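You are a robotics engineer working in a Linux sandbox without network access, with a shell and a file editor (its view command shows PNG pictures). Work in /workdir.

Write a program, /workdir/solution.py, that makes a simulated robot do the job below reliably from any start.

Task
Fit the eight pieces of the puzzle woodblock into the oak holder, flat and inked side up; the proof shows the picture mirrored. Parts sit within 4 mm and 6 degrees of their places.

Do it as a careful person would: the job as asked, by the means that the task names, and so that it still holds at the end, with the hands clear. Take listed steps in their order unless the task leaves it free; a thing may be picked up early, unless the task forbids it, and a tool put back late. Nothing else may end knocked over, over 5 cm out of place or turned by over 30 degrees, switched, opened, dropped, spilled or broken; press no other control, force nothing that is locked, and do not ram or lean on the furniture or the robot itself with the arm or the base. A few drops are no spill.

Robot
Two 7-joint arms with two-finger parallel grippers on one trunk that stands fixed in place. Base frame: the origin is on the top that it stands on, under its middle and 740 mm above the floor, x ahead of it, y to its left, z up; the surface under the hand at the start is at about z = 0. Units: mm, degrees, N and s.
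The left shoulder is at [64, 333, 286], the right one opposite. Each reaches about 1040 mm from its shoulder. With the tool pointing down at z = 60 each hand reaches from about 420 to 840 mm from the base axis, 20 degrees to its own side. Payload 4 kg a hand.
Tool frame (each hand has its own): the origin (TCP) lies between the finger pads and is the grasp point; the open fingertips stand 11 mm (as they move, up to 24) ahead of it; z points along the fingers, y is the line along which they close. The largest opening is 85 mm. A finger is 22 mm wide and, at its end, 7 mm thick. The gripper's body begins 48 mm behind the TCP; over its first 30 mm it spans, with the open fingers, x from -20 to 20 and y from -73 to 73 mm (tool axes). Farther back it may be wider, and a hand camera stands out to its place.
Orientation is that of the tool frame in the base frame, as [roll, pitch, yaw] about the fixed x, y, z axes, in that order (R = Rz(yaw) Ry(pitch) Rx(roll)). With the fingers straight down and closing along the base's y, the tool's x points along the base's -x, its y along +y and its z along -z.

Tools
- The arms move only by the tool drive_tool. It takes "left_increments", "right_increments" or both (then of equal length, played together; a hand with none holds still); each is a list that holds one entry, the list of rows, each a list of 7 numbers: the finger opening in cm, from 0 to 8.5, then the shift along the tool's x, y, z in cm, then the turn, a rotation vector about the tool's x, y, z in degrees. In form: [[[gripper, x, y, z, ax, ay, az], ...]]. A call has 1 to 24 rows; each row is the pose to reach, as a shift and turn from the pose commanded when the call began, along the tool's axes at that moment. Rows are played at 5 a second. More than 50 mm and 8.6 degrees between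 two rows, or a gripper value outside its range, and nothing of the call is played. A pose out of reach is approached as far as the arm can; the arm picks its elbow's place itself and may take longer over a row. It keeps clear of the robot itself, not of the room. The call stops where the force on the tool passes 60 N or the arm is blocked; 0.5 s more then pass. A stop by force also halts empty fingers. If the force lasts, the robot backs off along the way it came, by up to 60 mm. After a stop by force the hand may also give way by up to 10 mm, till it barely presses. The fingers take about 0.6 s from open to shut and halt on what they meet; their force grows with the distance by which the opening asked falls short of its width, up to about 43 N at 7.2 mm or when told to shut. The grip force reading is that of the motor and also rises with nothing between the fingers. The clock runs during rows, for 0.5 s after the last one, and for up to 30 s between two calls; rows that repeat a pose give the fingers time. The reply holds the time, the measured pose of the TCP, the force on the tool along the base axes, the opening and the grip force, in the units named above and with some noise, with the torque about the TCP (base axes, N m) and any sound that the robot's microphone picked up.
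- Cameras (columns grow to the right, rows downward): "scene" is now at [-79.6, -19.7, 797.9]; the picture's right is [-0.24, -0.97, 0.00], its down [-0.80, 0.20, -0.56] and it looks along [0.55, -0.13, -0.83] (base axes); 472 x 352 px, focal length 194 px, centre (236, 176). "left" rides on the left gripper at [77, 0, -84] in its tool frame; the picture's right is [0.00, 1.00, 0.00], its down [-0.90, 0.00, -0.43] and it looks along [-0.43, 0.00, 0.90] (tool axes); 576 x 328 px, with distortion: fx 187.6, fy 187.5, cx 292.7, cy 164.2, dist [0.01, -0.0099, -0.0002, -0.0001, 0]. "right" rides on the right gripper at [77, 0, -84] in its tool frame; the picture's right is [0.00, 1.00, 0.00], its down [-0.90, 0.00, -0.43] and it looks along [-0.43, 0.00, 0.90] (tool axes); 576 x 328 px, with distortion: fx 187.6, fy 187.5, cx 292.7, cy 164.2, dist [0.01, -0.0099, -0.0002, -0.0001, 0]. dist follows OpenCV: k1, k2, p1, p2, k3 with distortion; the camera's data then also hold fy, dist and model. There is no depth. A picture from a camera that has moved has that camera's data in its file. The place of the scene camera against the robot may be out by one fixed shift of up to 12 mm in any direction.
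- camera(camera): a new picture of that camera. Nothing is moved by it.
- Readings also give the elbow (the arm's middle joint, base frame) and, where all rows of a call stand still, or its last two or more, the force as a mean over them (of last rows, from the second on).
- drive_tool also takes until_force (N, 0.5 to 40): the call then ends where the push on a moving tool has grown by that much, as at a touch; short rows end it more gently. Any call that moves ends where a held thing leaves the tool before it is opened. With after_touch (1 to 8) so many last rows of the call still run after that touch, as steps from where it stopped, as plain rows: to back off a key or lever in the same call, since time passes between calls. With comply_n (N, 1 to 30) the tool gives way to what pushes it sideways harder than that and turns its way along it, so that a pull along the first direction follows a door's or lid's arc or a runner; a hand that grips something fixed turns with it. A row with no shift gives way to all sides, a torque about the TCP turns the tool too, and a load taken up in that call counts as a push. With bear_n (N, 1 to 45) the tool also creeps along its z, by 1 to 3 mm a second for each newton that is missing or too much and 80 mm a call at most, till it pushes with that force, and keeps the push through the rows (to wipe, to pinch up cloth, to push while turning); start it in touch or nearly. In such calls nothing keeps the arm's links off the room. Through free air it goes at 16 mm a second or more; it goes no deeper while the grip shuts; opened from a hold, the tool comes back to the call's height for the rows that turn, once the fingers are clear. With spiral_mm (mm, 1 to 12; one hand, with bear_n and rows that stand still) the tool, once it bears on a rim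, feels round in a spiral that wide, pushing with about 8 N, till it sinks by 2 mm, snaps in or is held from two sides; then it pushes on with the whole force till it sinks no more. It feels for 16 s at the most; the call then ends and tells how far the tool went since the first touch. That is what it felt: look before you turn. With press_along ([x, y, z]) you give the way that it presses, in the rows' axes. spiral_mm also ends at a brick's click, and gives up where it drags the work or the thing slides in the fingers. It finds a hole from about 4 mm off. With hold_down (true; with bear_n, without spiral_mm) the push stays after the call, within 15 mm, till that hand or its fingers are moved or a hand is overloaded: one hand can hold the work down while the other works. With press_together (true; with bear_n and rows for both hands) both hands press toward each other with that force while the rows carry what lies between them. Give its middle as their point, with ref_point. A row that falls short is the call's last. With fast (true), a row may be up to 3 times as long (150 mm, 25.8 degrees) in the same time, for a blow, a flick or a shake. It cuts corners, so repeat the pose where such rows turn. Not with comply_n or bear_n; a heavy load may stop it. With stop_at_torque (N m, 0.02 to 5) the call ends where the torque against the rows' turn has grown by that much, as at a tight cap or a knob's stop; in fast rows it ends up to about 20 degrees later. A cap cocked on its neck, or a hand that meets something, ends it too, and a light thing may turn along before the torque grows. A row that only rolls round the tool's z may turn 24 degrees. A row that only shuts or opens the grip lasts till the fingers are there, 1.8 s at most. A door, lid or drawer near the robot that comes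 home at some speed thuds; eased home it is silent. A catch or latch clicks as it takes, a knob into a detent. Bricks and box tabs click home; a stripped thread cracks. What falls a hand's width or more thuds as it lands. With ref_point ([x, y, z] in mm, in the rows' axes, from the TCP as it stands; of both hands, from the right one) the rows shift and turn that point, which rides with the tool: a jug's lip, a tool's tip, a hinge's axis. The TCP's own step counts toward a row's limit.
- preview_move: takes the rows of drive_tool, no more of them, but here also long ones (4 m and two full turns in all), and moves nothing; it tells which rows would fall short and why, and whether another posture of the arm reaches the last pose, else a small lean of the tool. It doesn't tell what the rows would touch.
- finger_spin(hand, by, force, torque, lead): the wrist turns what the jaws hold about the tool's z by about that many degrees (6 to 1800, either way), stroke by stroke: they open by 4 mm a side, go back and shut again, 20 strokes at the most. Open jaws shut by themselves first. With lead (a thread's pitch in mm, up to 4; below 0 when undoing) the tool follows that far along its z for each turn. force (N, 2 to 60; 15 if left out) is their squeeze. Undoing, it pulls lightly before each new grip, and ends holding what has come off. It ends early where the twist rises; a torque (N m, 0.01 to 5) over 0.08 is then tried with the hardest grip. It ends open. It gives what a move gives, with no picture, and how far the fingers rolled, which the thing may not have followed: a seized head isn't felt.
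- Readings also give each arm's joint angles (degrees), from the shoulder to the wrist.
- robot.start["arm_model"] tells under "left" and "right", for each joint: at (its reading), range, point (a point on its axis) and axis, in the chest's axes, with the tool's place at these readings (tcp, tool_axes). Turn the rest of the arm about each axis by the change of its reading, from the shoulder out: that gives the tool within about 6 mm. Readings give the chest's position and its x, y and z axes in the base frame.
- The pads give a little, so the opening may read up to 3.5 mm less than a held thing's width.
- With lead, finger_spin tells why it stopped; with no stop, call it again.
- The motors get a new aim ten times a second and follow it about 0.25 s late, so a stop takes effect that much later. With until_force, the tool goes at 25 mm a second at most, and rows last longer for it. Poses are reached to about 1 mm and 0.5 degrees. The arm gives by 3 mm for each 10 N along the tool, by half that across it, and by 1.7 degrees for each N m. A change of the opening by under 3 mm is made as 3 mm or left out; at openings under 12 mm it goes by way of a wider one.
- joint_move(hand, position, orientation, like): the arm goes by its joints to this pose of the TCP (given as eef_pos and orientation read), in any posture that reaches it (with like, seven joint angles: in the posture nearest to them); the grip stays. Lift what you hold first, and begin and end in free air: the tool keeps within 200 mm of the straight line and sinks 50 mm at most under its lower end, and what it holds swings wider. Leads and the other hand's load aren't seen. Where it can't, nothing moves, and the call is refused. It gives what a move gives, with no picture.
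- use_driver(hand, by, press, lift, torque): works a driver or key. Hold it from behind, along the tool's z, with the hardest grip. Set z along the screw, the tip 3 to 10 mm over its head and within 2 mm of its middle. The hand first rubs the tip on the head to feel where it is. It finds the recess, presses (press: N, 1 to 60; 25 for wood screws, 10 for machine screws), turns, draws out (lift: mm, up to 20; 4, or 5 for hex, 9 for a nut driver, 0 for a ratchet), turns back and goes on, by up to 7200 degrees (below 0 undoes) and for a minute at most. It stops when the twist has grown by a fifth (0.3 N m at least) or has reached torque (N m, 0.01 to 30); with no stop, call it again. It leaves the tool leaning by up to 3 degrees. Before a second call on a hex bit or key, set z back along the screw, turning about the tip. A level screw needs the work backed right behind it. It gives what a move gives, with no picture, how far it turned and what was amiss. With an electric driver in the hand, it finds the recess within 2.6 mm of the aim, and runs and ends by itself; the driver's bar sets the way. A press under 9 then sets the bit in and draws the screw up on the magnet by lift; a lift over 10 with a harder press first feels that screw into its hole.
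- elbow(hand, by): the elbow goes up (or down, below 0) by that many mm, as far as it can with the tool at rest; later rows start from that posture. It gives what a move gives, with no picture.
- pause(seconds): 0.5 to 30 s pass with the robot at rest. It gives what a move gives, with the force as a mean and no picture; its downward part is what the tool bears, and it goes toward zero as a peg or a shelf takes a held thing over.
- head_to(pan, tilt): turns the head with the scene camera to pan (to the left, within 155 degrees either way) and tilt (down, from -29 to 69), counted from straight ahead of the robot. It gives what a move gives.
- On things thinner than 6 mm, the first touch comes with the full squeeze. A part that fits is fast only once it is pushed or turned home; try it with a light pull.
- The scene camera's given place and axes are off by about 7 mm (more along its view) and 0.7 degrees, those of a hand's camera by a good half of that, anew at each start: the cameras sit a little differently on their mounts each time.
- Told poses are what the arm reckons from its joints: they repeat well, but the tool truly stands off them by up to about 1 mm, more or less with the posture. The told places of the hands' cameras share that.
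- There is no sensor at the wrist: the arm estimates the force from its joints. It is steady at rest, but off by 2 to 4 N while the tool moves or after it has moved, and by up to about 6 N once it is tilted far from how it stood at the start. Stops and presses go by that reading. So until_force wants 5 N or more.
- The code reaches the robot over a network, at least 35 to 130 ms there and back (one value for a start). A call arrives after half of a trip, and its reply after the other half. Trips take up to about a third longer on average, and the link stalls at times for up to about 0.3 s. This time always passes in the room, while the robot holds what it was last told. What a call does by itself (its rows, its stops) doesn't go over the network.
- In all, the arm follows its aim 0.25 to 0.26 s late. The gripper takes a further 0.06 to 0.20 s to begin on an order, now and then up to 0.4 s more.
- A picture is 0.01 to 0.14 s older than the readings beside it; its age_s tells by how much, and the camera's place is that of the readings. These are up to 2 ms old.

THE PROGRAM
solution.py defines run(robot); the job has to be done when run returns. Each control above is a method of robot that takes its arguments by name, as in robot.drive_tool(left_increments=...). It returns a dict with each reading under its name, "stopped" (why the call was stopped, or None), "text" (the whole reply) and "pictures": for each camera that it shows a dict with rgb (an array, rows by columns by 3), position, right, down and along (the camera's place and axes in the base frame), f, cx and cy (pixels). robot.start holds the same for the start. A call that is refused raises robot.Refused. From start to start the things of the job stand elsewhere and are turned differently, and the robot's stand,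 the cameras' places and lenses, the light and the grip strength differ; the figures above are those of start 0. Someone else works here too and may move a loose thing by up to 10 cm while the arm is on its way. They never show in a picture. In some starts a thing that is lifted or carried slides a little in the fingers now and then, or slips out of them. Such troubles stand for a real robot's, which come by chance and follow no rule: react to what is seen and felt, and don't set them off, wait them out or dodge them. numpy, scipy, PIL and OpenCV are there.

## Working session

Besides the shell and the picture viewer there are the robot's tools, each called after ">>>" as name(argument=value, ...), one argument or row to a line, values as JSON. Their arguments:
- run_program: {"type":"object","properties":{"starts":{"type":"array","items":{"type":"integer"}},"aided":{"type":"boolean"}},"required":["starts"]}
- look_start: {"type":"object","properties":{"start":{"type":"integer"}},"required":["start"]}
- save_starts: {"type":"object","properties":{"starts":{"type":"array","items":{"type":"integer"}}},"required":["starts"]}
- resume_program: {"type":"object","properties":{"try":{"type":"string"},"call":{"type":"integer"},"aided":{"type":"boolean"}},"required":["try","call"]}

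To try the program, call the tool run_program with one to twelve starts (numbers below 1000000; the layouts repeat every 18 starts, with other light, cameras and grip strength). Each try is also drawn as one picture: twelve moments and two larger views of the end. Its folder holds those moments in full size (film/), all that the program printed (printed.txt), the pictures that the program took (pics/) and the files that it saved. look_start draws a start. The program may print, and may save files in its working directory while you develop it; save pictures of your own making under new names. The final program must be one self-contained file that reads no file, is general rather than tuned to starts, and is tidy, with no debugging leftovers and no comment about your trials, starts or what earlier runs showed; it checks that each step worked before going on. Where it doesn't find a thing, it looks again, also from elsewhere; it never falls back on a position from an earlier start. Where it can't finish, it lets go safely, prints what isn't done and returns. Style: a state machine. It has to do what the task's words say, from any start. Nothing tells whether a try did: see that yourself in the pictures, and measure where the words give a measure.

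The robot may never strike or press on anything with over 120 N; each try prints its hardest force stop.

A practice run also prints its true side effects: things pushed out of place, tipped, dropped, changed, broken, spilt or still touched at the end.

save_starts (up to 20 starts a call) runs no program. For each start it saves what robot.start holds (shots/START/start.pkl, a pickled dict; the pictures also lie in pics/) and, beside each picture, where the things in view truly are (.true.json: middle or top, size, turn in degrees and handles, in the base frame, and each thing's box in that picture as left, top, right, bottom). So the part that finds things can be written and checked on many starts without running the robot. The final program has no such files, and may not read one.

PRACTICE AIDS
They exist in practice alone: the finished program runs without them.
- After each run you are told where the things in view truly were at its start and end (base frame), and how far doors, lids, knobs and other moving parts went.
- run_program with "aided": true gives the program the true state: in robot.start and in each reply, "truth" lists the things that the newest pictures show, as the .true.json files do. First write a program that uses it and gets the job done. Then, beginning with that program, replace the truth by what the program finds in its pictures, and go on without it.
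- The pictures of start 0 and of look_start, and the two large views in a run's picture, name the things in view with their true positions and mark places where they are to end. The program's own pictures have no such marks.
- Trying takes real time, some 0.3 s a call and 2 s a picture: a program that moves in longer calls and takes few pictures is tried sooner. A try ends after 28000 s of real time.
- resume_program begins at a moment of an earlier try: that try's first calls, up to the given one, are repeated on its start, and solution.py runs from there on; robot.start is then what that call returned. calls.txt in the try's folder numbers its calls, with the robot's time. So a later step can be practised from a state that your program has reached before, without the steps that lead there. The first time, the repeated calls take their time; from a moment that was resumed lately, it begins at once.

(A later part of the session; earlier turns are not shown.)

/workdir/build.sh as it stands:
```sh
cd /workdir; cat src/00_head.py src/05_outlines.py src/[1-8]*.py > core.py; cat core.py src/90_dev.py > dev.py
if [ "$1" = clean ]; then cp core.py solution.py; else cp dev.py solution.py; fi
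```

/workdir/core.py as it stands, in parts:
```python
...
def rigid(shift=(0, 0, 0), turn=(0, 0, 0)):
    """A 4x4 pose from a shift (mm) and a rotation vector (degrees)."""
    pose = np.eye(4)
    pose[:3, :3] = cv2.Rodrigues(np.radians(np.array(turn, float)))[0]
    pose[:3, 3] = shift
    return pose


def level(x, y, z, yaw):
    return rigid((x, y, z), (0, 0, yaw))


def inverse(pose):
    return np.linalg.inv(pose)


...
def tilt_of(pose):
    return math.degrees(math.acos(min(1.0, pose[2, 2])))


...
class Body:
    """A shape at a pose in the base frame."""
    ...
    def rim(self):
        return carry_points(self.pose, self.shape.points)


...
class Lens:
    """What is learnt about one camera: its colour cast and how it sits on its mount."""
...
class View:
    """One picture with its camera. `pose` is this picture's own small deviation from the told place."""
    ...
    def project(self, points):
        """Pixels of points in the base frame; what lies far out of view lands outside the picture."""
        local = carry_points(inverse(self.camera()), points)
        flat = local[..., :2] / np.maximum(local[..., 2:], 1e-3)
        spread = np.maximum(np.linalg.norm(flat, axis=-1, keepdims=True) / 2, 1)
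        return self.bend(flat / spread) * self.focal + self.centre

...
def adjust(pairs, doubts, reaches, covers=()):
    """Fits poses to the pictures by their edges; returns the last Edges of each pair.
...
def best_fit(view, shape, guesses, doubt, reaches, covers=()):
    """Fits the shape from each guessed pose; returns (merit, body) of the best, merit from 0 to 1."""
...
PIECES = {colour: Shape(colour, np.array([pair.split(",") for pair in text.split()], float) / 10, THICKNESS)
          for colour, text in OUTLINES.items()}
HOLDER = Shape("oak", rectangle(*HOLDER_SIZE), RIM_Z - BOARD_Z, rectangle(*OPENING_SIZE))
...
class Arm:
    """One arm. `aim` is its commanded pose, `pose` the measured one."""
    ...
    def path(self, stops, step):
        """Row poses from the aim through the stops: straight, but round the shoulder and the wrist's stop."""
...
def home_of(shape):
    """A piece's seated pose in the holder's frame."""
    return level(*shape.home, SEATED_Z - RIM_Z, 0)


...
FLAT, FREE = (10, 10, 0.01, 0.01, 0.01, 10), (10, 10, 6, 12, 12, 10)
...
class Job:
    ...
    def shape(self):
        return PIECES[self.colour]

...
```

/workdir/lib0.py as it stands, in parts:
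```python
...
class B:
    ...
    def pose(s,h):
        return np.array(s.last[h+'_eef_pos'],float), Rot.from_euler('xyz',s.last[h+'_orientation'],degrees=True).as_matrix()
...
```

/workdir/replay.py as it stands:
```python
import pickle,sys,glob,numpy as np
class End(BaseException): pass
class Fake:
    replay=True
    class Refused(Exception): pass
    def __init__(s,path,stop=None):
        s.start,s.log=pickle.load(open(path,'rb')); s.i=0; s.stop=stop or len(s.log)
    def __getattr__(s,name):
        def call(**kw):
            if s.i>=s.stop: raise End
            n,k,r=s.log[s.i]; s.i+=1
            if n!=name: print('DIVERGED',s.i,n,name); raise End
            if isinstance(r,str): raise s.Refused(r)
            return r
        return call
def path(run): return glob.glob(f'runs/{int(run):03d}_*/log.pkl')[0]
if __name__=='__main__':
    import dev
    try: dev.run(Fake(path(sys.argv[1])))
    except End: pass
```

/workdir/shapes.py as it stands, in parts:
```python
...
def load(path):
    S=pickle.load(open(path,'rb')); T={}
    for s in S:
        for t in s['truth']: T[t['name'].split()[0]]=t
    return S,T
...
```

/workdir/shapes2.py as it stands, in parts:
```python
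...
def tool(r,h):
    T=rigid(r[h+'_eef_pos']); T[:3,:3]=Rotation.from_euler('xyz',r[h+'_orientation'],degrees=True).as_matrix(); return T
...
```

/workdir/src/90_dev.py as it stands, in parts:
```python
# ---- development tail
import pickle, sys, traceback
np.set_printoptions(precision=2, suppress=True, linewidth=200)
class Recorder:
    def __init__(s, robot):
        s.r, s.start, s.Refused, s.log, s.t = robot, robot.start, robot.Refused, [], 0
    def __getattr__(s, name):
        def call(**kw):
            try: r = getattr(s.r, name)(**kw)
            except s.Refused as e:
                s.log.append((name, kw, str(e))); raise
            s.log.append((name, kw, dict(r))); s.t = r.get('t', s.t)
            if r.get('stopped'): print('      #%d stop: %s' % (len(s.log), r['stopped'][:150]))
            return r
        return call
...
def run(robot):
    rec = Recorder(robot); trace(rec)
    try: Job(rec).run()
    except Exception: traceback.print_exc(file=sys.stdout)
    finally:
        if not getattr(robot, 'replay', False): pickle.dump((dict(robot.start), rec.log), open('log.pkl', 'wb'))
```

```bash
cd /workdir; wc -l solution.py; cut -c1-210 runs/008_start3/printed.txt | head -230
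```

```text
1503 solution.py
#0 t=0 SURVEY None 
#5 t=14 CHOOSE None 
#5 t=14 FIND red 
      #7 best_fit oak n1 r8 merit 0.84 (344.8 13.2 23.0 yaw -90.2 tilt 0.0)
      #9 best_fit oak n1 r8 merit 0.73 (338.0 14.5 23.0 yaw -90.2 tilt 0.0)
      #9 best_fit oak n1 r12 merit 0.73 (337.8 14.7 23.0 yaw -90.1 tilt 0.0)
      #11 best_fit oak n1 r8 merit 0.77 (344.8 12.8 23.0 yaw -90.3 tilt 0.0)
      #13 best_fit oak n1 r8 merit 0.76 (343.2 5.9 23.0 yaw -90.2 tilt 0.0)
      #13 observe pink(424.0 -198.6 27.0 yaw -81.8 tilt 0.0)
      #13 observe pink(424.0 -199.0 27.0 yaw -81.7 tilt 0.0)
      #13 calibrate right [-0.74  2.85  3.29] [-0.19 -0.15 -0.02] holder (340.4 10.2 23.0 yaw -90.2 tilt 0.0)
      #15 best_fit blue n3 r12 merit 0.80 (214.6 -303.6 28.0 yaw -13.4 tilt 4.5)
      #15 best_fit blue n4 r12 merit 0.83 (216.2 -303.8 27.4 yaw -15.1 tilt 7.8)
      #15 observe pink(426.5 -195.7 27.0 yaw -82.4 tilt 0.0) purple(490.9 -290.3 27.0 yaw 11.5 tilt 0.0) blue(216.2 -303.8 27.4 yaw -15.1 tilt 7.8) red(331.2 -373.3 27.0 yaw -9.6 tilt 0.0)
#15 t=31 FIND red right
#15 t=31 PICK red right
      #15 best_grasp cost 6.3 right lean 0 roll 0 w 39.9 at [-20.    3.7] fits True twist -1
      #17 best_fit purple n1 r5 merit 0.00 
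      #17 observe pink(425.8 -197.6 27.0 yaw -82.1 tilt 0.0) blue(216.1 -304.0 26.7 yaw -14.9 tilt 8.2) red(330.5 -374.1 28.1 yaw -9.5 tilt 1.8)
      #19 feel left 0.0 z 42.3
      #23 see_held vs plan [0.27 0.4  0.05] [-0.43  0.1   0.08] open 40.0
#23 t=40 CARRY red right
#25 t=46 INSERT red right
      #26 see_held vs plan [ 0.15  0.83 -0.01] [-0.54  0.09  0.03] open 40.0
      #26 see_over_holder at [-0.4   0.25 -0.12] entry [3.54 3.84 0.04] clear 0.48 of 4.45 bottom 43.9..44.1 holder (340.4 10.3 23.0 yaw -90.3 tilt 0.0)
      #28 see_held vs plan [ 0.09  1.   -0.15] [-0.58  0.09  0.12] open 40.0
      #28 see_over_holder at [ 3.84  3.28 -0.01] entry [3.54 3.84 0.04] clear 4.27 of 4.45 bottom 37.5..37.8 holder (340.5 10.3 23.0 yaw -90.3 tilt 0.0)
      #29 feel left 0.0 z 59.2
      #30 see_held vs plan [0.35 0.78 0.56] [0.17 0.35 0.  ] open 40.0
      #30 see_over_holder at [4.79 3.33 0.37] entry [3.54 3.84 0.04] clear 4.13 of 4.45 bottom 25.5..26.9 holder (340.9 10.6 23.0 yaw -90.3 tilt 0.0)
      #31 feel left 0.0 z 47.5
      #32 see_held vs plan [1.36 0.55 1.11] [-0.01  0.56 -0.11] open 40.0
      #32 see_over_holder at [4.5  3.48 0.2 ] entry [3.54 3.84 0.04] clear 4.37 of 4.45 bottom 15.5..15.9 holder (340.7 10.1 23.0 yaw -90.3 tilt 0.0)
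      #33 seat [-0.82 -0.9  -0.  ]
#37 t=58 VERIFY red right
      #38 in_place red True (0.2 1.4 1.2 yaw -0.1 tilt 0.3) z 33.1..33.4
red is fitted
#38 t=58 CHOOSE red right
#38 t=58 FIND blue right
#38 t=58 PICK blue right
      #38 best_grasp cost 7.8 left lean 0 roll 0 w 23.8 at [22.   -2.94] fits True twist 68
      #41 best_fit oak n1 r8 merit 0.65 (340.8 6.2 23.0 yaw -90.2 tilt 0.0)
      #41 best_fit oak n1 r12 merit 0.65 (340.9 6.1 23.0 yaw -90.1 tilt 0.0)
      #43 best_fit oak n1 r8 merit 0.59 (344.3 8.9 23.0 yaw -90.2 tilt 0.0)
      #43 best_fit oak n1 r12 merit 0.57 (344.4 9.0 23.0 yaw -90.2 tilt 0.0)
      #43 best_fit oak n1 r12 merit 0.23 (319.4 34.2 23.0 yaw 179.7 tilt 0.0)
      #45 best_fit oak n1 r8 merit 0.61 (339.9 6.7 23.0 yaw -90.2 tilt 0.0)
      #45 best_fit oak n1 r12 merit 0.62 (339.9 6.5 23.0 yaw -90.2 tilt 0.0)
      #48 best_fit oak n1 r8 merit 0.53 (335.9 11.1 23.0 yaw -90.2 tilt 0.0)
      #48 best_fit oak n1 r12 merit 0.55 (335.9 11.0 23.0 yaw -90.3 tilt 0.0)
      #48 best_fit oak n1 r12 merit 0.48 (360.9 -14.1 23.0 yaw 179.7 tilt 0.0)
PICK blue: the holder is not where it was seen
#51 t=85 RECOVER blue 
#51 t=85 CHOOSE blue 
#51 t=85 FIND blue 
#51 t=85 PICK blue 
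      #51 best_grasp cost 7.8 left lean 0 roll 0 w 23.8 at [22.   -2.94] fits True twist 68
      #53 best_fit oak n1 r8 merit 0.64 (340.4 6.3 23.0 yaw -90.2 tilt 0.0)
      #53 best_fit oak n1 r12 merit 0.64 (340.5 6.2 23.0 yaw -90.1 tilt 0.0)
      #55 best_fit oak n1 r8 merit 0.60 (344.3 9.2 23.0 yaw -90.2 tilt 0.0)
      #55 best_fit oak n1 r12 merit 0.57 (344.3 9.3 23.0 yaw -90.2 tilt 0.0)
      #55 best_fit oak n1 r12 merit 0.23 (319.3 34.5 23.0 yaw 179.7 tilt 0.0)
      #57 best_fit oak n1 r8 merit 0.61 (339.9 6.8 23.0 yaw -90.2 tilt 0.0)
      #57 best_fit oak n1 r12 merit 0.62 (339.9 6.6 23.0 yaw -90.2 tilt 0.0)
      #59 best_fit oak n1 r8 merit 0.52 (336.1 11.3 23.0 yaw -90.2 tilt 0.0)
      #59 best_fit oak n1 r12 merit 0.54 (336.2 11.1 23.0 yaw -90.2 tilt 0.0)
      #59 best_fit oak n1 r12 merit 0.48 (361.1 -14.0 23.0 yaw 179.8 tilt 0.0)
PICK blue: the holder is not where it was seen
#62 t=106 RECOVER blue 
#62 t=106 CHOOSE blue 
#62 t=106 FIND blue 
#62 t=106 PICK blue 
      #62 best_grasp cost 7.8 left lean 0 roll 0 w 23.8 at [22.   -2.94] fits True twist 68
      #64 best_fit oak n1 r8 merit 0.65 (340.4 5.7 23.0 yaw -90.2 tilt 0.0)
      #64 best_fit oak n1 r12 merit 0.65 (340.5 5.7 23.0 yaw -90.2 tilt 0.0)
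      #66 best_fit oak n1 r8 merit 0.60 (344.3 8.9 23.0 yaw -90.2 tilt 0.0)
      #66 best_fit oak n1 r12 merit 0.58 (344.3 9.0 23.0 yaw -90.2 tilt 0.0)
      #66 best_fit oak n1 r12 merit 0.23 (319.3 34.2 23.0 yaw 179.7 tilt 0.0)
      #68 best_fit oak n1 r8 merit 0.61 (340.3 6.5 23.0 yaw -90.3 tilt 0.0)
      #68 best_fit oak n1 r12 merit 0.62 (340.2 6.4 23.0 yaw -90.3 tilt 0.0)
      #71 best_fit oak n1 r8 merit 0.52 (336.1 11.4 23.0 yaw -90.2 tilt 0.0)
      #71 best_fit oak n1 r12 merit 0.54 (336.1 11.3 23.0 yaw -90.2 tilt 0.0)
      #71 best_fit oak n1 r12 merit 0.44 (307.4 -13.6 23.0 yaw 179.8 tilt 0.0)
PICK blue: the holder is not where it was seen
#74 t=130 RECOVER blue 
#74 t=130 CHOOSE blue 
#74 t=130 FIND blue 
#74 t=130 PICK blue 
      #74 best_grasp cost 7.8 left lean 0 roll 0 w 23.8 at [22.   -2.94] fits True twist 68
      #76 best_fit oak n1 r8 merit 0.65 (340.6 5.9 23.0 yaw -90.2 tilt 0.0)
      #76 best_fit oak n1 r12 merit 0.65 (340.6 5.8 23.0 yaw -90.1 tilt 0.0)
      #78 best_fit oak n1 r8 merit 0.59 (344.4 9.1 23.0 yaw -90.2 tilt 0.0)
      #78 best_fit oak n1 r12 merit 0.60 (344.4 9.2 23.0 yaw -90.2 tilt 0.0)
      #78 best_fit oak n1 r12 merit 0.23 (319.5 34.4 23.0 yaw 179.7 tilt 0.0)
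      #80 best_fit oak n1 r8 merit 0.61 (340.0 7.1 23.0 yaw -90.2 tilt 0.0)
      #80 best_fit oak n1 r12 merit 0.62 (340.0 6.9 23.0 yaw -90.2 tilt 0.0)
      #82 best_fit oak n1 r8 merit 0.53 (335.9 11.1 23.0 yaw -90.2 tilt 0.0)
      #82 best_fit oak n1 r12 merit 0.54 (335.9 11.0 23.0 yaw -90.2 tilt 0.0)
      #82 best_fit oak n1 r12 merit 0.44 (307.3 -13.9 23.0 yaw 179.8 tilt 0.0)
PICK blue: the holder is not where it was seen
#85 t=151 RECOVER blue 
#85 t=151 CHOOSE blue 
#85 t=151 FIND blue 
#85 t=151 PICK blue 
      #85 best_grasp cost 7.8 left lean 0 roll 0 w 23.8 at [22.   -2.94] fits True twist 68
      #87 best_fit oak n1 r8 merit 0.64 (340.6 6.2 23.0 yaw -90.2 tilt 0.0)
      #87 best_fit oak n1 r12 merit 0.64 (340.7 6.2 23.0 yaw -90.2 tilt 0.0)
      #89 best_fit oak n1 r8 merit 0.60 (344.1 9.1 23.0 yaw -90.2 tilt 0.0)
      #89 best_fit oak n1 r12 merit 0.57 (344.2 9.1 23.0 yaw -90.1 tilt 0.0)
      #89 best_fit oak n1 r12 merit 0.23 (319.2 34.3 23.0 yaw 179.7 tilt 0.0)
      #91 best_fit oak n1 r8 merit 0.61 (340.1 6.7 23.0 yaw -90.2 tilt 0.0)
      #91 best_fit oak n1 r12 merit 0.62 (340.1 6.5 23.0 yaw -90.2 tilt 0.0)
      #94 best_fit oak n1 r8 merit 0.53 (336.2 11.2 23.0 yaw -90.2 tilt 0.0)
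      #94 best_fit oak n1 r12 merit 0.54 (336.2 11.0 23.0 yaw -90.2 tilt 0.0)
      #94 best_fit oak n1 r12 merit 0.48 (361.2 -14.1 23.0 yaw 179.7 tilt 0.0)
PICK blue: the holder is not where it was seen
#97 t=174 RECOVER blue 
#97 t=174 CHOOSE blue 
#97 t=174 FIND blue 
#97 t=174 PICK blue 
      #97 best_grasp cost 7.8 left lean 0 roll 0 w 23.8 at [22.   -2.94] fits True twist 68
      #99 best_fit oak n1 r8 merit 0.64 (340.4 6.1 23.0 yaw -90.1 tilt 0.0)
      #99 best_fit oak n1 r12 merit 0.64 (340.5 6.0 23.0 yaw -90.1 tilt 0.0)
      #101 best_fit oak n1 r8 merit 0.60 (344.5 9.0 23.0 yaw -90.2 tilt 0.0)
      #101 best_fit oak n1 r12 merit 0.60 (344.4 9.1 23.0 yaw -90.2 tilt 0.0)
      #101 best_fit oak n1 r12 merit 0.22 (319.5 34.3 23.0 yaw 179.7 tilt 0.0)
      #103 best_fit oak n1 r8 merit 0.61 (340.1 6.9 23.0 yaw -90.2 tilt 0.0)
      #103 best_fit oak n1 r12 merit 0.62 (340.1 6.7 23.0 yaw -90.2 tilt 0.0)
      #105 best_fit oak n1 r8 merit 0.53 (336.1 11.0 23.0 yaw -90.2 tilt 0.0)
      #105 best_fit oak n1 r12 merit 0.54 (336.1 10.9 23.0 yaw -90.2 tilt 0.0)
      #105 best_fit oak n1 r12 merit 0.43 (307.3 -14.0 23.0 yaw 179.8 tilt 0.0)
PICK blue: the holder is not where it was seen
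#108 t=196 RECOVER blue 
#108 t=196 CHOOSE blue 
#108 t=196 FIND blue 
#108 t=196 PICK blue 
      #108 best_grasp cost 7.8 left lean 0 roll 0 w 23.8 at [22.   -2.94] fits True twist 68
      #110 best_fit oak n1 r8 merit 0.64 (340.3 6.0 23.0 yaw -90.2 tilt 0.0)
      #110 best_fit oak n1 r12 merit 0.65 (340.4 5.9 23.0 yaw -90.2 tilt 0.0)
      #112 best_fit oak n1 r8 merit 0.60 (344.1 8.8 23.0 yaw -90.2 tilt 0.0)
      #112 best_fit oak n1 r12 merit 0.60 (344.1 8.9 23.0 yaw -90.2 tilt 0.0)
      #112 best_fit oak n1 r12 merit 0.22 (319.2 34.1 23.0 yaw 179.7 tilt 0.0)
      #114 best_fit oak n1 r8 merit 0.61 (340.1 6.7 23.0 yaw -90.2 tilt 0.0)
      #114 best_fit oak n1 r12 merit 0.62 (340.1 6.5 23.0 yaw -90.2 tilt 0.0)
      #117 best_fit oak n1 r8 merit 0.53 (336.1 11.1 23.0 yaw -90.2 tilt 0.0)
      #117 best_fit oak n1 r12 merit 0.54 (336.1 11.0 23.0 yaw -90.3 tilt 0.0)
      #117 best_fit oak n1 r12 merit 0.48 (361.1 -14.2 23.0 yaw 179.7 tilt 0.0)
PICK blue: the holder is not where it was seen
#120 t=220 RECOVER blue 
#120 t=220 CHOOSE blue 
#120 t=220 FIND blue 
#120 t=220 PICK blue 
      #120 best_grasp cost 7.8 left lean 0 roll 0 w 23.8 at [22.   -2.94] fits True twist 68
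      #122 best_fit oak n1 r8 merit 0.64 (340.6 6.2 23.0 yaw -90.2 tilt 0.0)
      #122 best_fit oak n1 r12 merit 0.64 (340.7 6.1 23.0 yaw -90.2 tilt 0.0)
      #124 best_fit oak n1 r8 merit 0.60 (344.5 9.0 23.0 yaw -90.2 tilt 0.0)
      #124 best_fit oak n1 r12 merit 0.60 (344.5 9.1 23.0 yaw -90.2 tilt 0.0)
      #124 best_fit oak n1 r12 merit 0.22 (319.6 34.2 23.0 yaw 179.7 tilt 0.0)
      #126 best_fit oak n1 r8 merit 0.61 (340.0 6.6 23.0 yaw -90.2 tilt 0.0)
      #126 best_fit oak n1 r12 merit 0.62 (340.0 6.5 23.0 yaw -90.2 tilt 0.0)
      #128 best_fit oak n1 r8 merit 0.53 (336.0 11.1 23.0 yaw -90.2 tilt 0.0)
      #128 best_fit oak n1 r12 merit 0.55 (336.0 11.0 23.0 yaw -90.2 tilt 0.0)
      #128 best_fit oak n1 r12 merit 0.48 (361.0 -14.1 23.0 yaw 179.8 tilt 0.0)
PICK blue: the holder is not where it was seen
#131 t=241 RECOVER blue 
#131 t=241 CHOOSE blue 
#131 t=241 FIND pink 
#131 t=241 PICK pink 
      #131 best_grasp cost 2.6 right lean 0 roll 0 w 39.1 at [22.   -0.62] fits True twist 81
      #133 observe purple(488.9 -292.9 27.0 yaw 10.9 tilt 0.0) pink(425.0 -198.1 27.0 yaw -81.9 tilt 0.0)
      #135 feel left 0.0 z 41.9
      #139 see_held vs plan [-1.31  0.12  0.98] [ 0.05 -0.11  1.11] open 39.6
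#139 t=252 CARRY pink right
#140 t=254 INSERT pink right
      #141 see_held vs plan [-1.53 -0.05  1.46] [0.03 0.09 1.06] open 39.6
      #141 see_over_holder at [ 0.96 -5.44  0.53] entry [-3.49 -3.88  0.02] clear -0.14 of 4.48 bottom 43.7..44.3 holder (340.9 10.4 23.0 yaw -90.2 tilt 0.0)
      #143 see_held vs plan [-1.17 -0.17  1.5 ] [0.05 0.14 1.06] open 39.6
      #143 see_over_holder at [-2.69 -3.48 -0.41] entry [-3.49 -3.88  0.02] clear 3.59 of 4.48 bottom 37.3..37.8 holder (340.6 10.2 23.0 yaw -90.3 tilt 0.0)
      #144 feel left 0.0 z 58.7
      #145 see_held vs plan [-1.71  0.13  1.35] [-0.24 -0.34  1.02] open 39.6
      #145 see_over_holder at [-3.05 -3.91 -0.45] entry [-3.49 -3.88  0.02] clear 3.94 of 4.48 bottom 26.1..26.7 holder (340.8 11.0 23.0 yaw -90.3 tilt 0.0)
      #146 stop: stopped in row 8 (right hand): the force on the tool changed by as much as was asked; the commanded pose now lies on the row's line, as far along as t
      #146 feel left 3.5 z 47.2
      #147 see_held vs plan [-1.44 -0.04  1.46] [-0.08  0.04  0.92] open 39.6
      #147 see_over_holder at [-3.34 -3.61 -0.38] entry [-3.49 -3.88  0.02] clear 4.24 of 4.48 bottom 15.0..15.9 holder (340.7 10.4 23.0 yaw -90.3 tilt 0.0)
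      #148 seat [0.9 0.9 0. ]
#152 t=266 VERIFY pink right
      #153 in_place pink True (0.2 -0.6 1.1 yaw 0.4 tilt 0.1) z 33.0..33.1
pink is fitted
#153 t=266 CHOOSE pink right
#153 t=266 FIND yellow right
      #155 observe teal(463.0 249.7 27.0 yaw -89.7 tilt 0.0) yellow(355.5 207.6 27.0 yaw -143.0 tilt 0.0) orange(375.7 371.4 27.0 yaw 177.0 tilt 0.0)
#155 t=268 FIND yellow right
#155 t=268 PICK yellow right
      #155 best_grasp cost 1.7 right lean 0 roll 0 w 29.0 at [-9.    2.83] fits True twist -24
      #157 best_fit orange n1 r5 merit 0.65 (381.5 364.9 37.7 yaw 171.7 tilt 13.2)
      #157 observe green(282.1 359.8 27.0 yaw -140.4 tilt 0.0) teal(462.8 249.3 27.0 yaw -89.7 tilt 0.0) yellow(355.2 207.9 27.0 yaw -142.9 tilt 0.0) orange(377.4 373.2 27.0 yaw -104.4 tilt 0.0)
      #159 feel left 0.0 z 43.2
      #163 see_held vs plan [-0.09  0.8   0.28] [ 0.12 -0.51  0.23] open 28.8
#163 t=278 CARRY yellow right
#164 t=280 INSERT yellow right
      #165 see_held vs plan [-0.4   0.15  1.46] [ 0.06 -0.25  0.  ] open 28.8
      #165 see_over_holder at [-0.47  0.11 -0.38] entry [  2.46 -10.74   0.03] clear 0.40 of 2.82 bottom 44.6..45.6 holder (339.6 10.5 23.0 yaw -90.4 tilt 0.0)
      #167 see_held vs plan [-0.37  0.51  1.69] [-0.31  0.17 -0.27] open 28.8
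      #167 see_over_holder at [  2.24 -10.08  -0.27] entry [  2.4  -11.21  -0.09] clear 2.52 of 2.77 bottom 37.8..39.0 holder (340.2 10.3 23.0 yaw -90.3 tilt 0.0)
      #168 feel left 0.0 z 58.7
      #169 see_held vs plan [-0.46  0.75  1.74] [-0.58  0.05 -0.2 ] open 28.8
      #169 best_fit oak n1 r8 merit 0.76 (340.4 10.6 23.0 yaw -90.2 tilt 0.0)
      #169 see_over_holder at [ 2.55 -9.96 -0.11] entry [  2.37 -10.35  -0.05] clear 2.44 of 2.76 bottom 26.1..26.5 holder (340.4 10.6 23.0 yaw -90.2 tilt 0.0)
      #170 stop: stopped in row 8 (right hand): the force on the tool changed by as much as was asked; the commanded pose now lies on the row's line, as far along as t
      #170 feel left 5.1 z 48.7
      #171 see_held vs plan [-1.06  0.23  2.03] [-0.62  0.16 -0.02] open 28.8
      #171 best_fit oak n1 r8 merit 0.71 (340.1 10.9 23.0 yaw -90.1 tilt 0.0)
      #171 best_fit oak n1 r12 merit 0.82 (340.0 10.6 23.0 yaw -90.2 tilt 0.0)
      #171 see_over_holder at [  2.49 -10.39  -0.09] entry [ 2.55 -9.62  0.06] clear 3.31 of 2.97 bottom 16.5..16.8 holder (340.0 10.6 23.0 yaw -90.2 tilt 0.0)
      #172 seat [-0.9  0.9  0. ]
#176 t=292 VERIFY yellow right
      #177 in_place yellow True (-1.0 0.5 1.7 yaw 0.3 tilt 0.1) z 33.6..33.7
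yellow is fitted
#177 t=292 CHOOSE yellow right
#177 t=292 FIND orange right
#177 t=292 PICK orange right
      #177 best_grasp cost 5.4 left lean 0 roll 0 w 48.7 at [-0.13  0.  ] fits True twist -22
      #180 best_fit oak n1 r8 merit 0.67 (341.3 6.3 23.0 yaw -90.1 tilt 0.0)
      #180 best_fit oak n1 r12 merit 0.66 (341.6 6.2 23.0 yaw -90.2 tilt 0.0)
      #182 best_fit oak n1 r8 merit 0.54 (345.0 9.2 23.0 yaw -90.1 tilt 0.0)
      #182 best_fit oak n1 r12 merit 0.54 (344.8 9.2 23.0 yaw -90.2 tilt 0.0)
PICK orange: the holder is not where it was seen
#184 t=308 RECOVER orange 
#184 t=308 CHOOSE orange 
```

View /workdir/runs/008_start3/film.png

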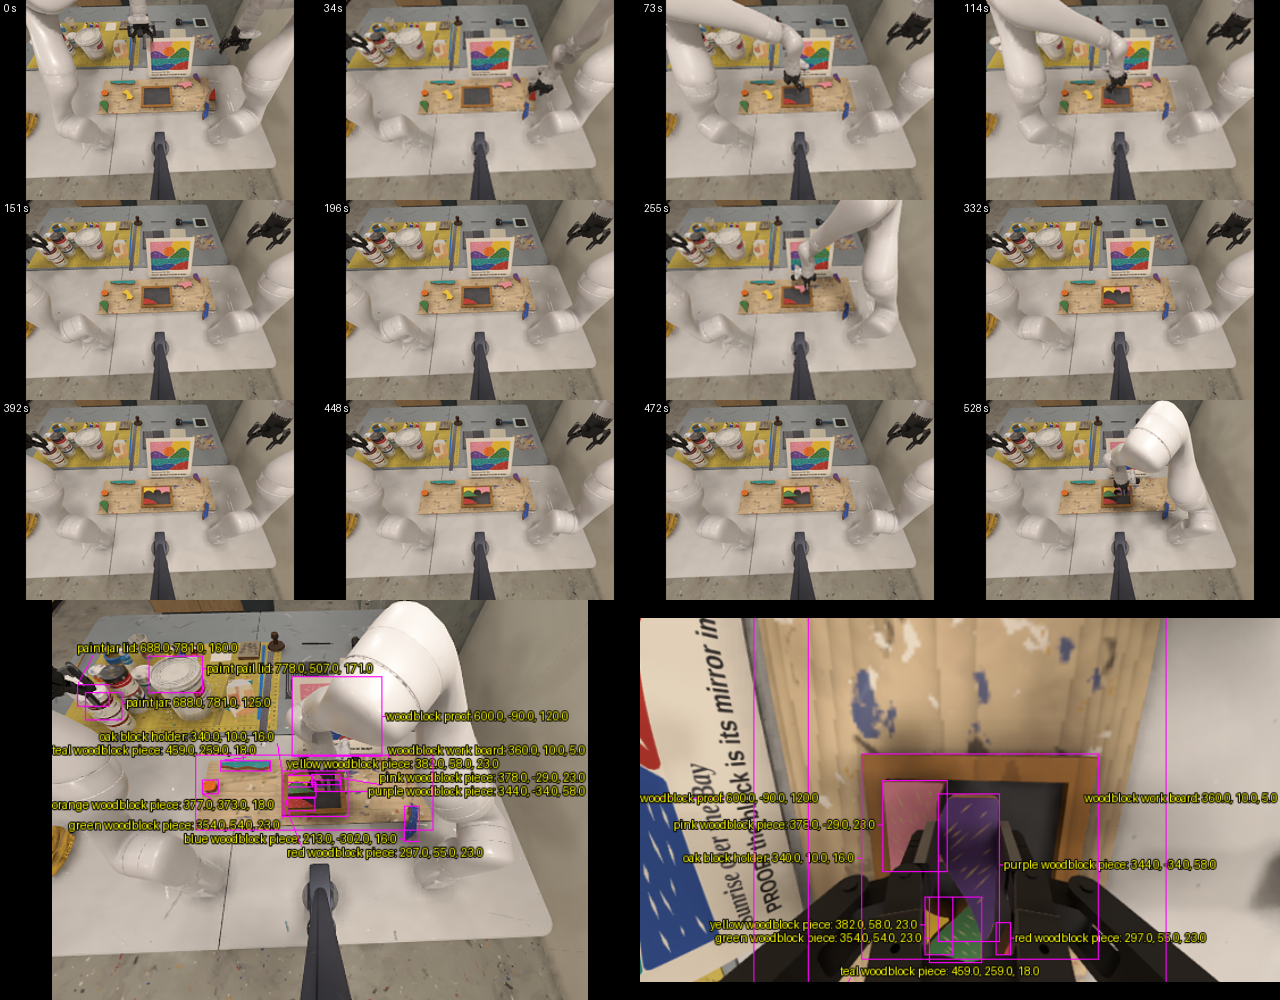

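```bash
cd /workdir; cut -c1-200 runs/008_start3/printed.txt | grep -v "best_fit oak" | sed -n '/PICK green/,$p' | grep -v "RECOVER\|CHOOSE\|FIND" | head -90; python - <<'E'
import pickle
st,log=pickle.load(open('runs/008_start3/log.pkl','rb'))
for i in range(28,38):
    n,k,r=log[i]
    if n=='drive_tool': print(i+1,[round(x*10,2) for x in k['right_increments'][0][-1][:4]],[round(x,2) for x in k['right_increments'][0][-1][4:]],len(k['right_increments'][0]),r['right_eef_pos'],r['right_orientation'],r['right_contact_force'],r['right_opening'])
print(log[31][2].keys(), log[31][2]['truth'][:2])
E
```

```text
#227 t=392 PICK green 
      #227 best_grasp cost 14.5 right lean 20 roll 0 w 45.0 at [3.46 4.56] fits False twist -49
      #230 observe green(281.7 358.8 27.0 yaw -140.2 tilt 0.0) orange(377.4 372.7 27.0 yaw -106.5 tilt 0.0)
      #232 feel left 0.0 z 39.8
      #236 see_held vs plan [0.21 0.38 0.11] [ 0.07 -0.43 -0.11] open 45.2
#236 t=405 SET_ASIDE green right
      #238 see_held vs plan [-0.16  0.18 -0.04] [-0.11 -0.63 -0.22] open 45.2
      #239 stop: stopped in row 12 (right hand): the force on the tool changed by as much as was asked; the commanded pose now lies on the row's line, as far along as 
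      #239 feel left 10.2 z 39.7
#242 t=414 PICK green right
      #242 best_grasp cost 3.1 right lean 0 roll 0 w 45.0 at [-4.    4.56] fits True twist -28
      #244 observe green(316.6 317.7 27.0 yaw -140.4 tilt 0.0) teal(463.2 248.9 27.0 yaw -89.7 tilt 0.0) orange(377.8 373.1 27.0 yaw -105.0 tilt 0.0)
      #246 feel left 0.0 z 41.8
      #250 see_held vs plan [ 1.05  0.35 -0.49] [-0.49 -0.12 -0.35] open 45.2
#250 t=422 CARRY green right
#251 t=425 INSERT green right
      #252 see_held vs plan [ 0.98 -0.07  0.47] [0.27 0.02 0.09] open 45.2
      #252 see_over_holder at [ 2.13 -5.09  0.61] entry [ 2.93 -5.25  0.02] clear 3.05 of 3.71 bottom 43.9..44.7 holder (340.2 10.4 23.0 yaw -90.2 tilt 0.0)
      #253 feel left 0.0 z 59.4
      #254 see_held vs plan [0.84 0.24 0.37] [ 0.48 -0.25  0.08] open 45.2
      #254 see_over_holder at [ 1.72 -4.42  0.69] entry [ 2.94 -5.12  0.02] clear 2.63 of 3.74 bottom 25.7..25.9 holder (340.5 10.4 23.0 yaw -90.2 tilt 0.0)
      #255 stop: stopped in row 6 (right hand): the force on the tool changed by as much as was asked; the commanded pose now lies on the row's line, as far along as t
      #255 feel left 8.6 z 53.8
      #256 see_held vs plan [0.9  0.05 0.42] [ 0.46 -0.34  0.14] open 45.2
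      #256 see_over_holder at [ 1.79 -4.72  0.38] entry [ 2.91 -5.19  0.02] clear 2.74 of 3.71 bottom 20.2..20.5 holder (340.7 10.8 23.0 yaw -89.9 tilt 0.0)
      #257 seat [ 0.13  1.74 -0.02]
#261 t=435 VERIFY green right
      #262 in_place green False (-0.8 -0.7 3.9 yaw 1.1 tilt 4.8) z 33.1..38.4
VERIFY green: the piece is not seated
#262 t=435 PICK green right
      #262 best_grasp none
PICK green: there is no way to grasp the piece
      #266 best_fit teal n1 r5 merit 0.00 
      #266 observe green(349.9 62.1 35.6 yaw -89.4 tilt 3.4)
#266 t=444 PICK green right
      #266 best_grasp none
PICK green: there is no way to grasp the piece
      #270 best_fit teal n1 r5 merit 0.00 
      #270 observe green(350.1 62.1 35.9 yaw -89.6 tilt 3.5)
#270 t=452 PICK green right
      #270 best_grasp none
PICK green: there is no way to grasp the piece
      #274 best_fit teal n1 r5 merit 0.00 
      #274 observe green(349.8 62.1 34.3 yaw -89.3 tilt 2.3)
#274 t=460 PICK green right
      #274 best_grasp none
PICK green: there is no way to grasp the piece
      #278 best_fit teal n1 r5 merit 0.00 
      #278 observe green(350.4 62.2 35.6 yaw -89.6 tilt 3.8)
#278 t=468 PICK green right
      #278 best_grasp none
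PICK green: there is no way to grasp the piece
      #282 best_fit teal n1 r5 merit 0.00 
      #282 observe green(349.8 61.9 34.3 yaw -89.2 tilt 1.8)
#282 t=476 PICK green right
      #282 best_grasp none
PICK green: there is no way to grasp the piece
      #286 best_fit teal n1 r5 merit 0.00 
      #286 observe green(350.2 62.0 35.7 yaw -89.6 tilt 3.2)
#286 t=484 PICK green right
      #286 best_grasp none
PICK green: there is no way to grasp the piece
#286 t=484 PICK purple right
      #286 best_grasp cost 15.5 right lean 10 roll 0 w 34.2 at [4.98 3.26] fits False twist 10
      #288 observe purple(488.6 -290.8 27.0 yaw 11.3 tilt 0.0)
      #290 feel left 0.0 z 42.3
      #294 see_held vs plan [-0.01 -0.07  0.73] [ 0.22 -0.03 -0.82] open 34.0
#294 t=494 SET_ASIDE purple right
      #296 see_held vs plan [-0.31 -0.35  1.03] [ 0.32  0.07 -0.8 ] open 34.0
      #297 stop: stopped in row 11 (right hand): the force on the tool changed by as much as was asked; the commanded pose now lies on the row's line, as far along as 
      #297 feel left 11.1 z 42.0
#300 t=503 PICK purple right
      #300 best_grasp cost 4.0 right lean 0 roll 0 w 34.2 at [9.   3.26] fits True twist -6
      #302 observe purple(444.1 -215.6 27.0 yaw 10.3 tilt 0.0)
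      #304 feel left 0.0 z 43.3
      #308 see_held vs plan [ 0.13 -0.11  0.57] [-0.25 -0.52 -0.87] open 34.0
#308 t=510 CARRY purple right
#309 t=514 INSERT purple right
      #310 see_held vs plan [0.16 0.69 0.82] [-0.15 -0.16 -0.91] open 34.0
      #310 see_over_holder at [ 0.45 -0.24  0.48] entry [-3.02 -5.53  0.06] clear 0.46 of 3.76 bottom 43.9..44.0 holder (341.7 9.5 23.0 yaw -90.5 tilt 0.0)
      #312 see_held vs plan [0.21 0.37 1.09] [-0.09 -0.18 -0.97] open 34.0
      #312 see_over_holder at [-1.98 -5.47 -0.05] entry [-3.02 -5.47  0.07] clear 2.97 of 3.77 bottom 38.2..38.4 holder (341.5 9.8 23.0 yaw -90.6 tilt 0.0)
      #313 feel left 0.0 z 61.5
      #314 see_held vs plan [1.09 0.46 2.62] [-1.03  2.46 -0.75] open 34.0
      #314 see_over_holder at [-1.81 -4.93 -0.38] entry [-3.03 -5.4   0.07] clear 2.74 of 3.79 bottom 26.8..32.8 holder (341.2 9.7 23.0 yaw -90.5 tilt 0.0)
      #316 see_held vs plan [1.31 0.5  3.82] [-1.96  5.42 -0.67] open 34.0
      #316 see_over_holder at [-2.68 -4.87  0.37] entry [-3.01 -5.46  0.06] clear 3.47 of 3.74 bottom 27.8..32.9 holder (341.0 10.2 23.0 yaw -90.3 tilt 0.0)
      #318 see_held vs plan [1.65 1.01 5.05] [-2.58  8.02 -0.48] open 34.0
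      #318 see_over_holder at [-2.83 -5.52  0.26] entry [-3.02 -5.49  0.06] clear 3.78 of 3.75 bottom 29.2..32.9 holder (341.1 10.4 23.0 yaw -90.2 tilt 0.0)
      #320 see_held vs plan [1.77 1.01 5.18] [-2.87  9.76 -0.47] open 34.4Traceback (most recent call last):
  File "<stdin>", line 2, in <module>
FileNotFoundError: [Errno 2] No such file or directory: 'runs/008_start3/log.pkl'
```

```bash
cd /workdir; ls -la runs/008_start3 | head; ls runs/008_start3/pics | head -12; ls runs/008_start3/pics | wc -l; sed -n 1,45p runs/008_start3/calls.txt | cut -c1-200; tail -3 runs/008_start3/printed.txt | cut -c1-200; cat runs/008_start3/pics/007_right.json; du -sh runs/*/shots.pkl
```

```text
total 1500
drwxr-xr-x 4 agent agent    4096 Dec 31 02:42 .
drwxr-xr-x 9 agent agent    4096 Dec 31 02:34 ..
-rw-r--r-- 1 agent agent    6851 Jan  1  1970 calls.txt
drwxr-xr-x 2 agent agent    4096 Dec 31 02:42 film
-rw-r--r-- 1 agent agent 1384822 Jan  1  1970 film.png
drwxr-xr-x 2 agent agent   12288 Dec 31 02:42 pics
-rw-r--r-- 1 agent agent   29636 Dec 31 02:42 printed.txt
-rw-r--r-- 1 agent agent   75460 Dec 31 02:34 solution.py
000_left.json
000_left.png
000_right.json
000_right.png
000_scene.json
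000_scene.png
007_scene.json
007_scene.png
009_right.json
009_right.png
012_right.json
012_right.png
276
1 5.2 s drive_tool
2 7.5 s drive_tool
3 12.7 s drive_tool
4 13.7 s drive_tool
5 13.7 s camera
6 17.6 s drive_tool
7 17.7 s camera
8 20.9 s drive_tool
9 21.0 s camera
10 24.2 s drive_tool
11 24.3 s camera
12 27.7 s drive_tool
13 27.8 s camera
14 30.8 s drive_tool
15 30.9 s camera
16 34.0 s drive_tool
17 34.1 s camera
18 35.4 s drive_tool
19 37.1 s drive_tool
20 37.2 s camera
21 38.4 s drive_tool
22 40.2 s drive_tool
23 40.2 s camera
24 44.6 s drive_tool
25 46.3 s elbow
26 46.4 s camera
27 47.4 s drive_tool
28 47.5 s camera
29 48.7 s drive_tool
30 48.8 s camera
31 51.0 s drive_tool
32 51.1 s camera
33 52.1 s drive_tool
34 53.9 s drive_tool
35 55.2 s drive_tool
36 56.6 s drive_tool
37 58.2 s drive_tool
38 58.4 s camera
39 62.7 s drive_tool
40 66.6 s drive_tool
41 66.7 s camera
42 69.9 s drive_tool
43 70.0 s camera
44 73.3 s drive_tool
45 73.4 s camera
    raise RuntimeError('input and output rank must be > 0')
RuntimeError: input and output rank must be > 0
2.8M	runs/003_start3/shots.pkl
31M	runs/004_start3/shots.pkl
28M	runs/005_start0/shots.pkl
8.3M	runs/007_start3/shots.pklcat: runs/008_start3/pics/007_right.json: No such file or directory
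```

```bash
cd /workdir; export OMP_NUM_THREADS=1; python - <<'E'
s=open('src/90_dev.py').read()
s=s.replace("s.log.append((name, kw, dict(r)));","s.log.append((name, kw, slim(r)));").replace("pickle.dump((dict(robot.start), rec.log)","pickle.dump((slim(robot.start), rec.log)")
s=s.replace("class Recorder:","""def slim(r):
    r = dict(r)
    r['pictures'] = {c: {k: v for k, v in p.items() if k != 'rgb'} for c, p in (r.get('pictures') or {}).items()}
    return r
class Recorder:""")
open('src/90_dev.py','w').write(s)
s=open('replay.py').read()
s=s.replace("s.stop=stop or len(s.log)","""s.stop=stop or len(s.log)
        d=path.rsplit('/',1)[0]+'/pics/'; files=sorted((f for f in glob.glob(d+'*.png') if '/000_' not in f),key=lambda f:int(f.rsplit('/',1)[1].split('_')[0]))
        for c,p in s.start['pictures'].items(): p['rgb']=cv2.imread(d+f'000_{c}.png')[...,::-1].copy()
        for n,k,r in s.log:
            if not isinstance(r,str):
                for c,p in r['pictures'].items():
                    f=files.pop(0); assert c in f,(c,f); p['rgb']=cv2.imread(f)[...,::-1].copy()""").replace("import pickle,","import cv2,pickle,")
open('replay.py','w').write(s)
E
cat > load8.py <<'E'
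from core import *
import glob,json,pickle
def load(run='runs/008_start3'):
    calls=[int(l.split()[0]) for l in open(run+'/calls.txt') if 'camera' in l]
    files=sorted(f for f in glob.glob(run+'/pics/*.png') if '/000_' not in f)
    out={}
    for c,f in zip(calls,files):
        p=json.load(open(f[:-3]+'json')); p['rgb']=cv2.imread(f)[...,::-1].copy(); out[c]=p
    return out
st=pickle.load(open('shots/3/start.pkl','rb'))
class R: start=st
_a=Arm(R,'right'); MOUNT=inverse(_a.pose)@View(st['pictures']['right'],_a.lens).told
def view(p,L,op=85):
    v=View(p,L,None,op); v.tool=v.told@inverse(MOUNT); return v
def draw(v,edges,box=None,k=4):
    im=cv2.resize(np.uint8(np.clip(v.rgb*1.2,0,255)),None,fx=k,fy=k,interpolation=cv2.INTER_CUBIC)
    for e in edges:
        for q,f,w,u in zip(v.project(e.body.rim()),e.found,e.weight,e.usable):
            if u: cv2.circle(im,tuple(np.int32((q+.5)*k*16-8)),16,(0,255,0),-1,cv2.LINE_AA,4)
            if w>.02: cv2.circle(im,tuple(np.int32((f+.5)*k*16-8)),int(12+w*16),(0,0,255) if w>.35 else (255,255,255),-1,cv2.LINE_AA,4)
    if box: im=im[box[1]*k:box[3]*k,box[0]*k:box[2]*k]
    return im[...,::-1]
E
python - <<'E'
from load8 import *
P=load(); L=Lens(st['pictures']['right']['rgb']); L.pose=rigid([-0.74,2.85,3.29],[-0.19,-0.15,-0.02]); L.calibrated=True
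v=view(P[262],L); print(v.tool[:3,3])
H=Body(HOLDER,level(340.4,10.4,23,-90.2)); B=[Body(PIECES[c],H.pose@home_of(PIECES[c])) for c in('red','pink','yellow','green')]
E=adjust([(v,b) for b in [H]+B],{b:FLAT for b in [H]+B},(5,2,0,0),B)
for b in [H]+B:
    m,f=best_fit(v,b.shape,[b.pose],FREE,(2,0,0,0),B if b is H else ()); print(b.shape.colour,m,f and (np.round(f.place,1),tilt_of(f.pose)))
cv2.imwrite('v/a.png',draw(v,E,(150,60,430,300),5))
E
```

```text
[357.94645044  67.02212703 118.44867492]
oak 0.9598139683692464 (array([340.3,   9.8,  23. ]), 0.030707643192937898)
red 0.9497030289446722 (array([293. ,  64.4,  31.7]), 1.5423513087891432)
pink 0.9915159348158809 (array([384.8, -34.4,  35. ]), 1.122188646780396)
yellow 0.9901849901353991 (array([388. ,  60.5,  33.9]), 0.4588208557891076)
green 0.8690967821095088 (array([350.2,  64. ,  38.7]), 5.248098100144294)
```

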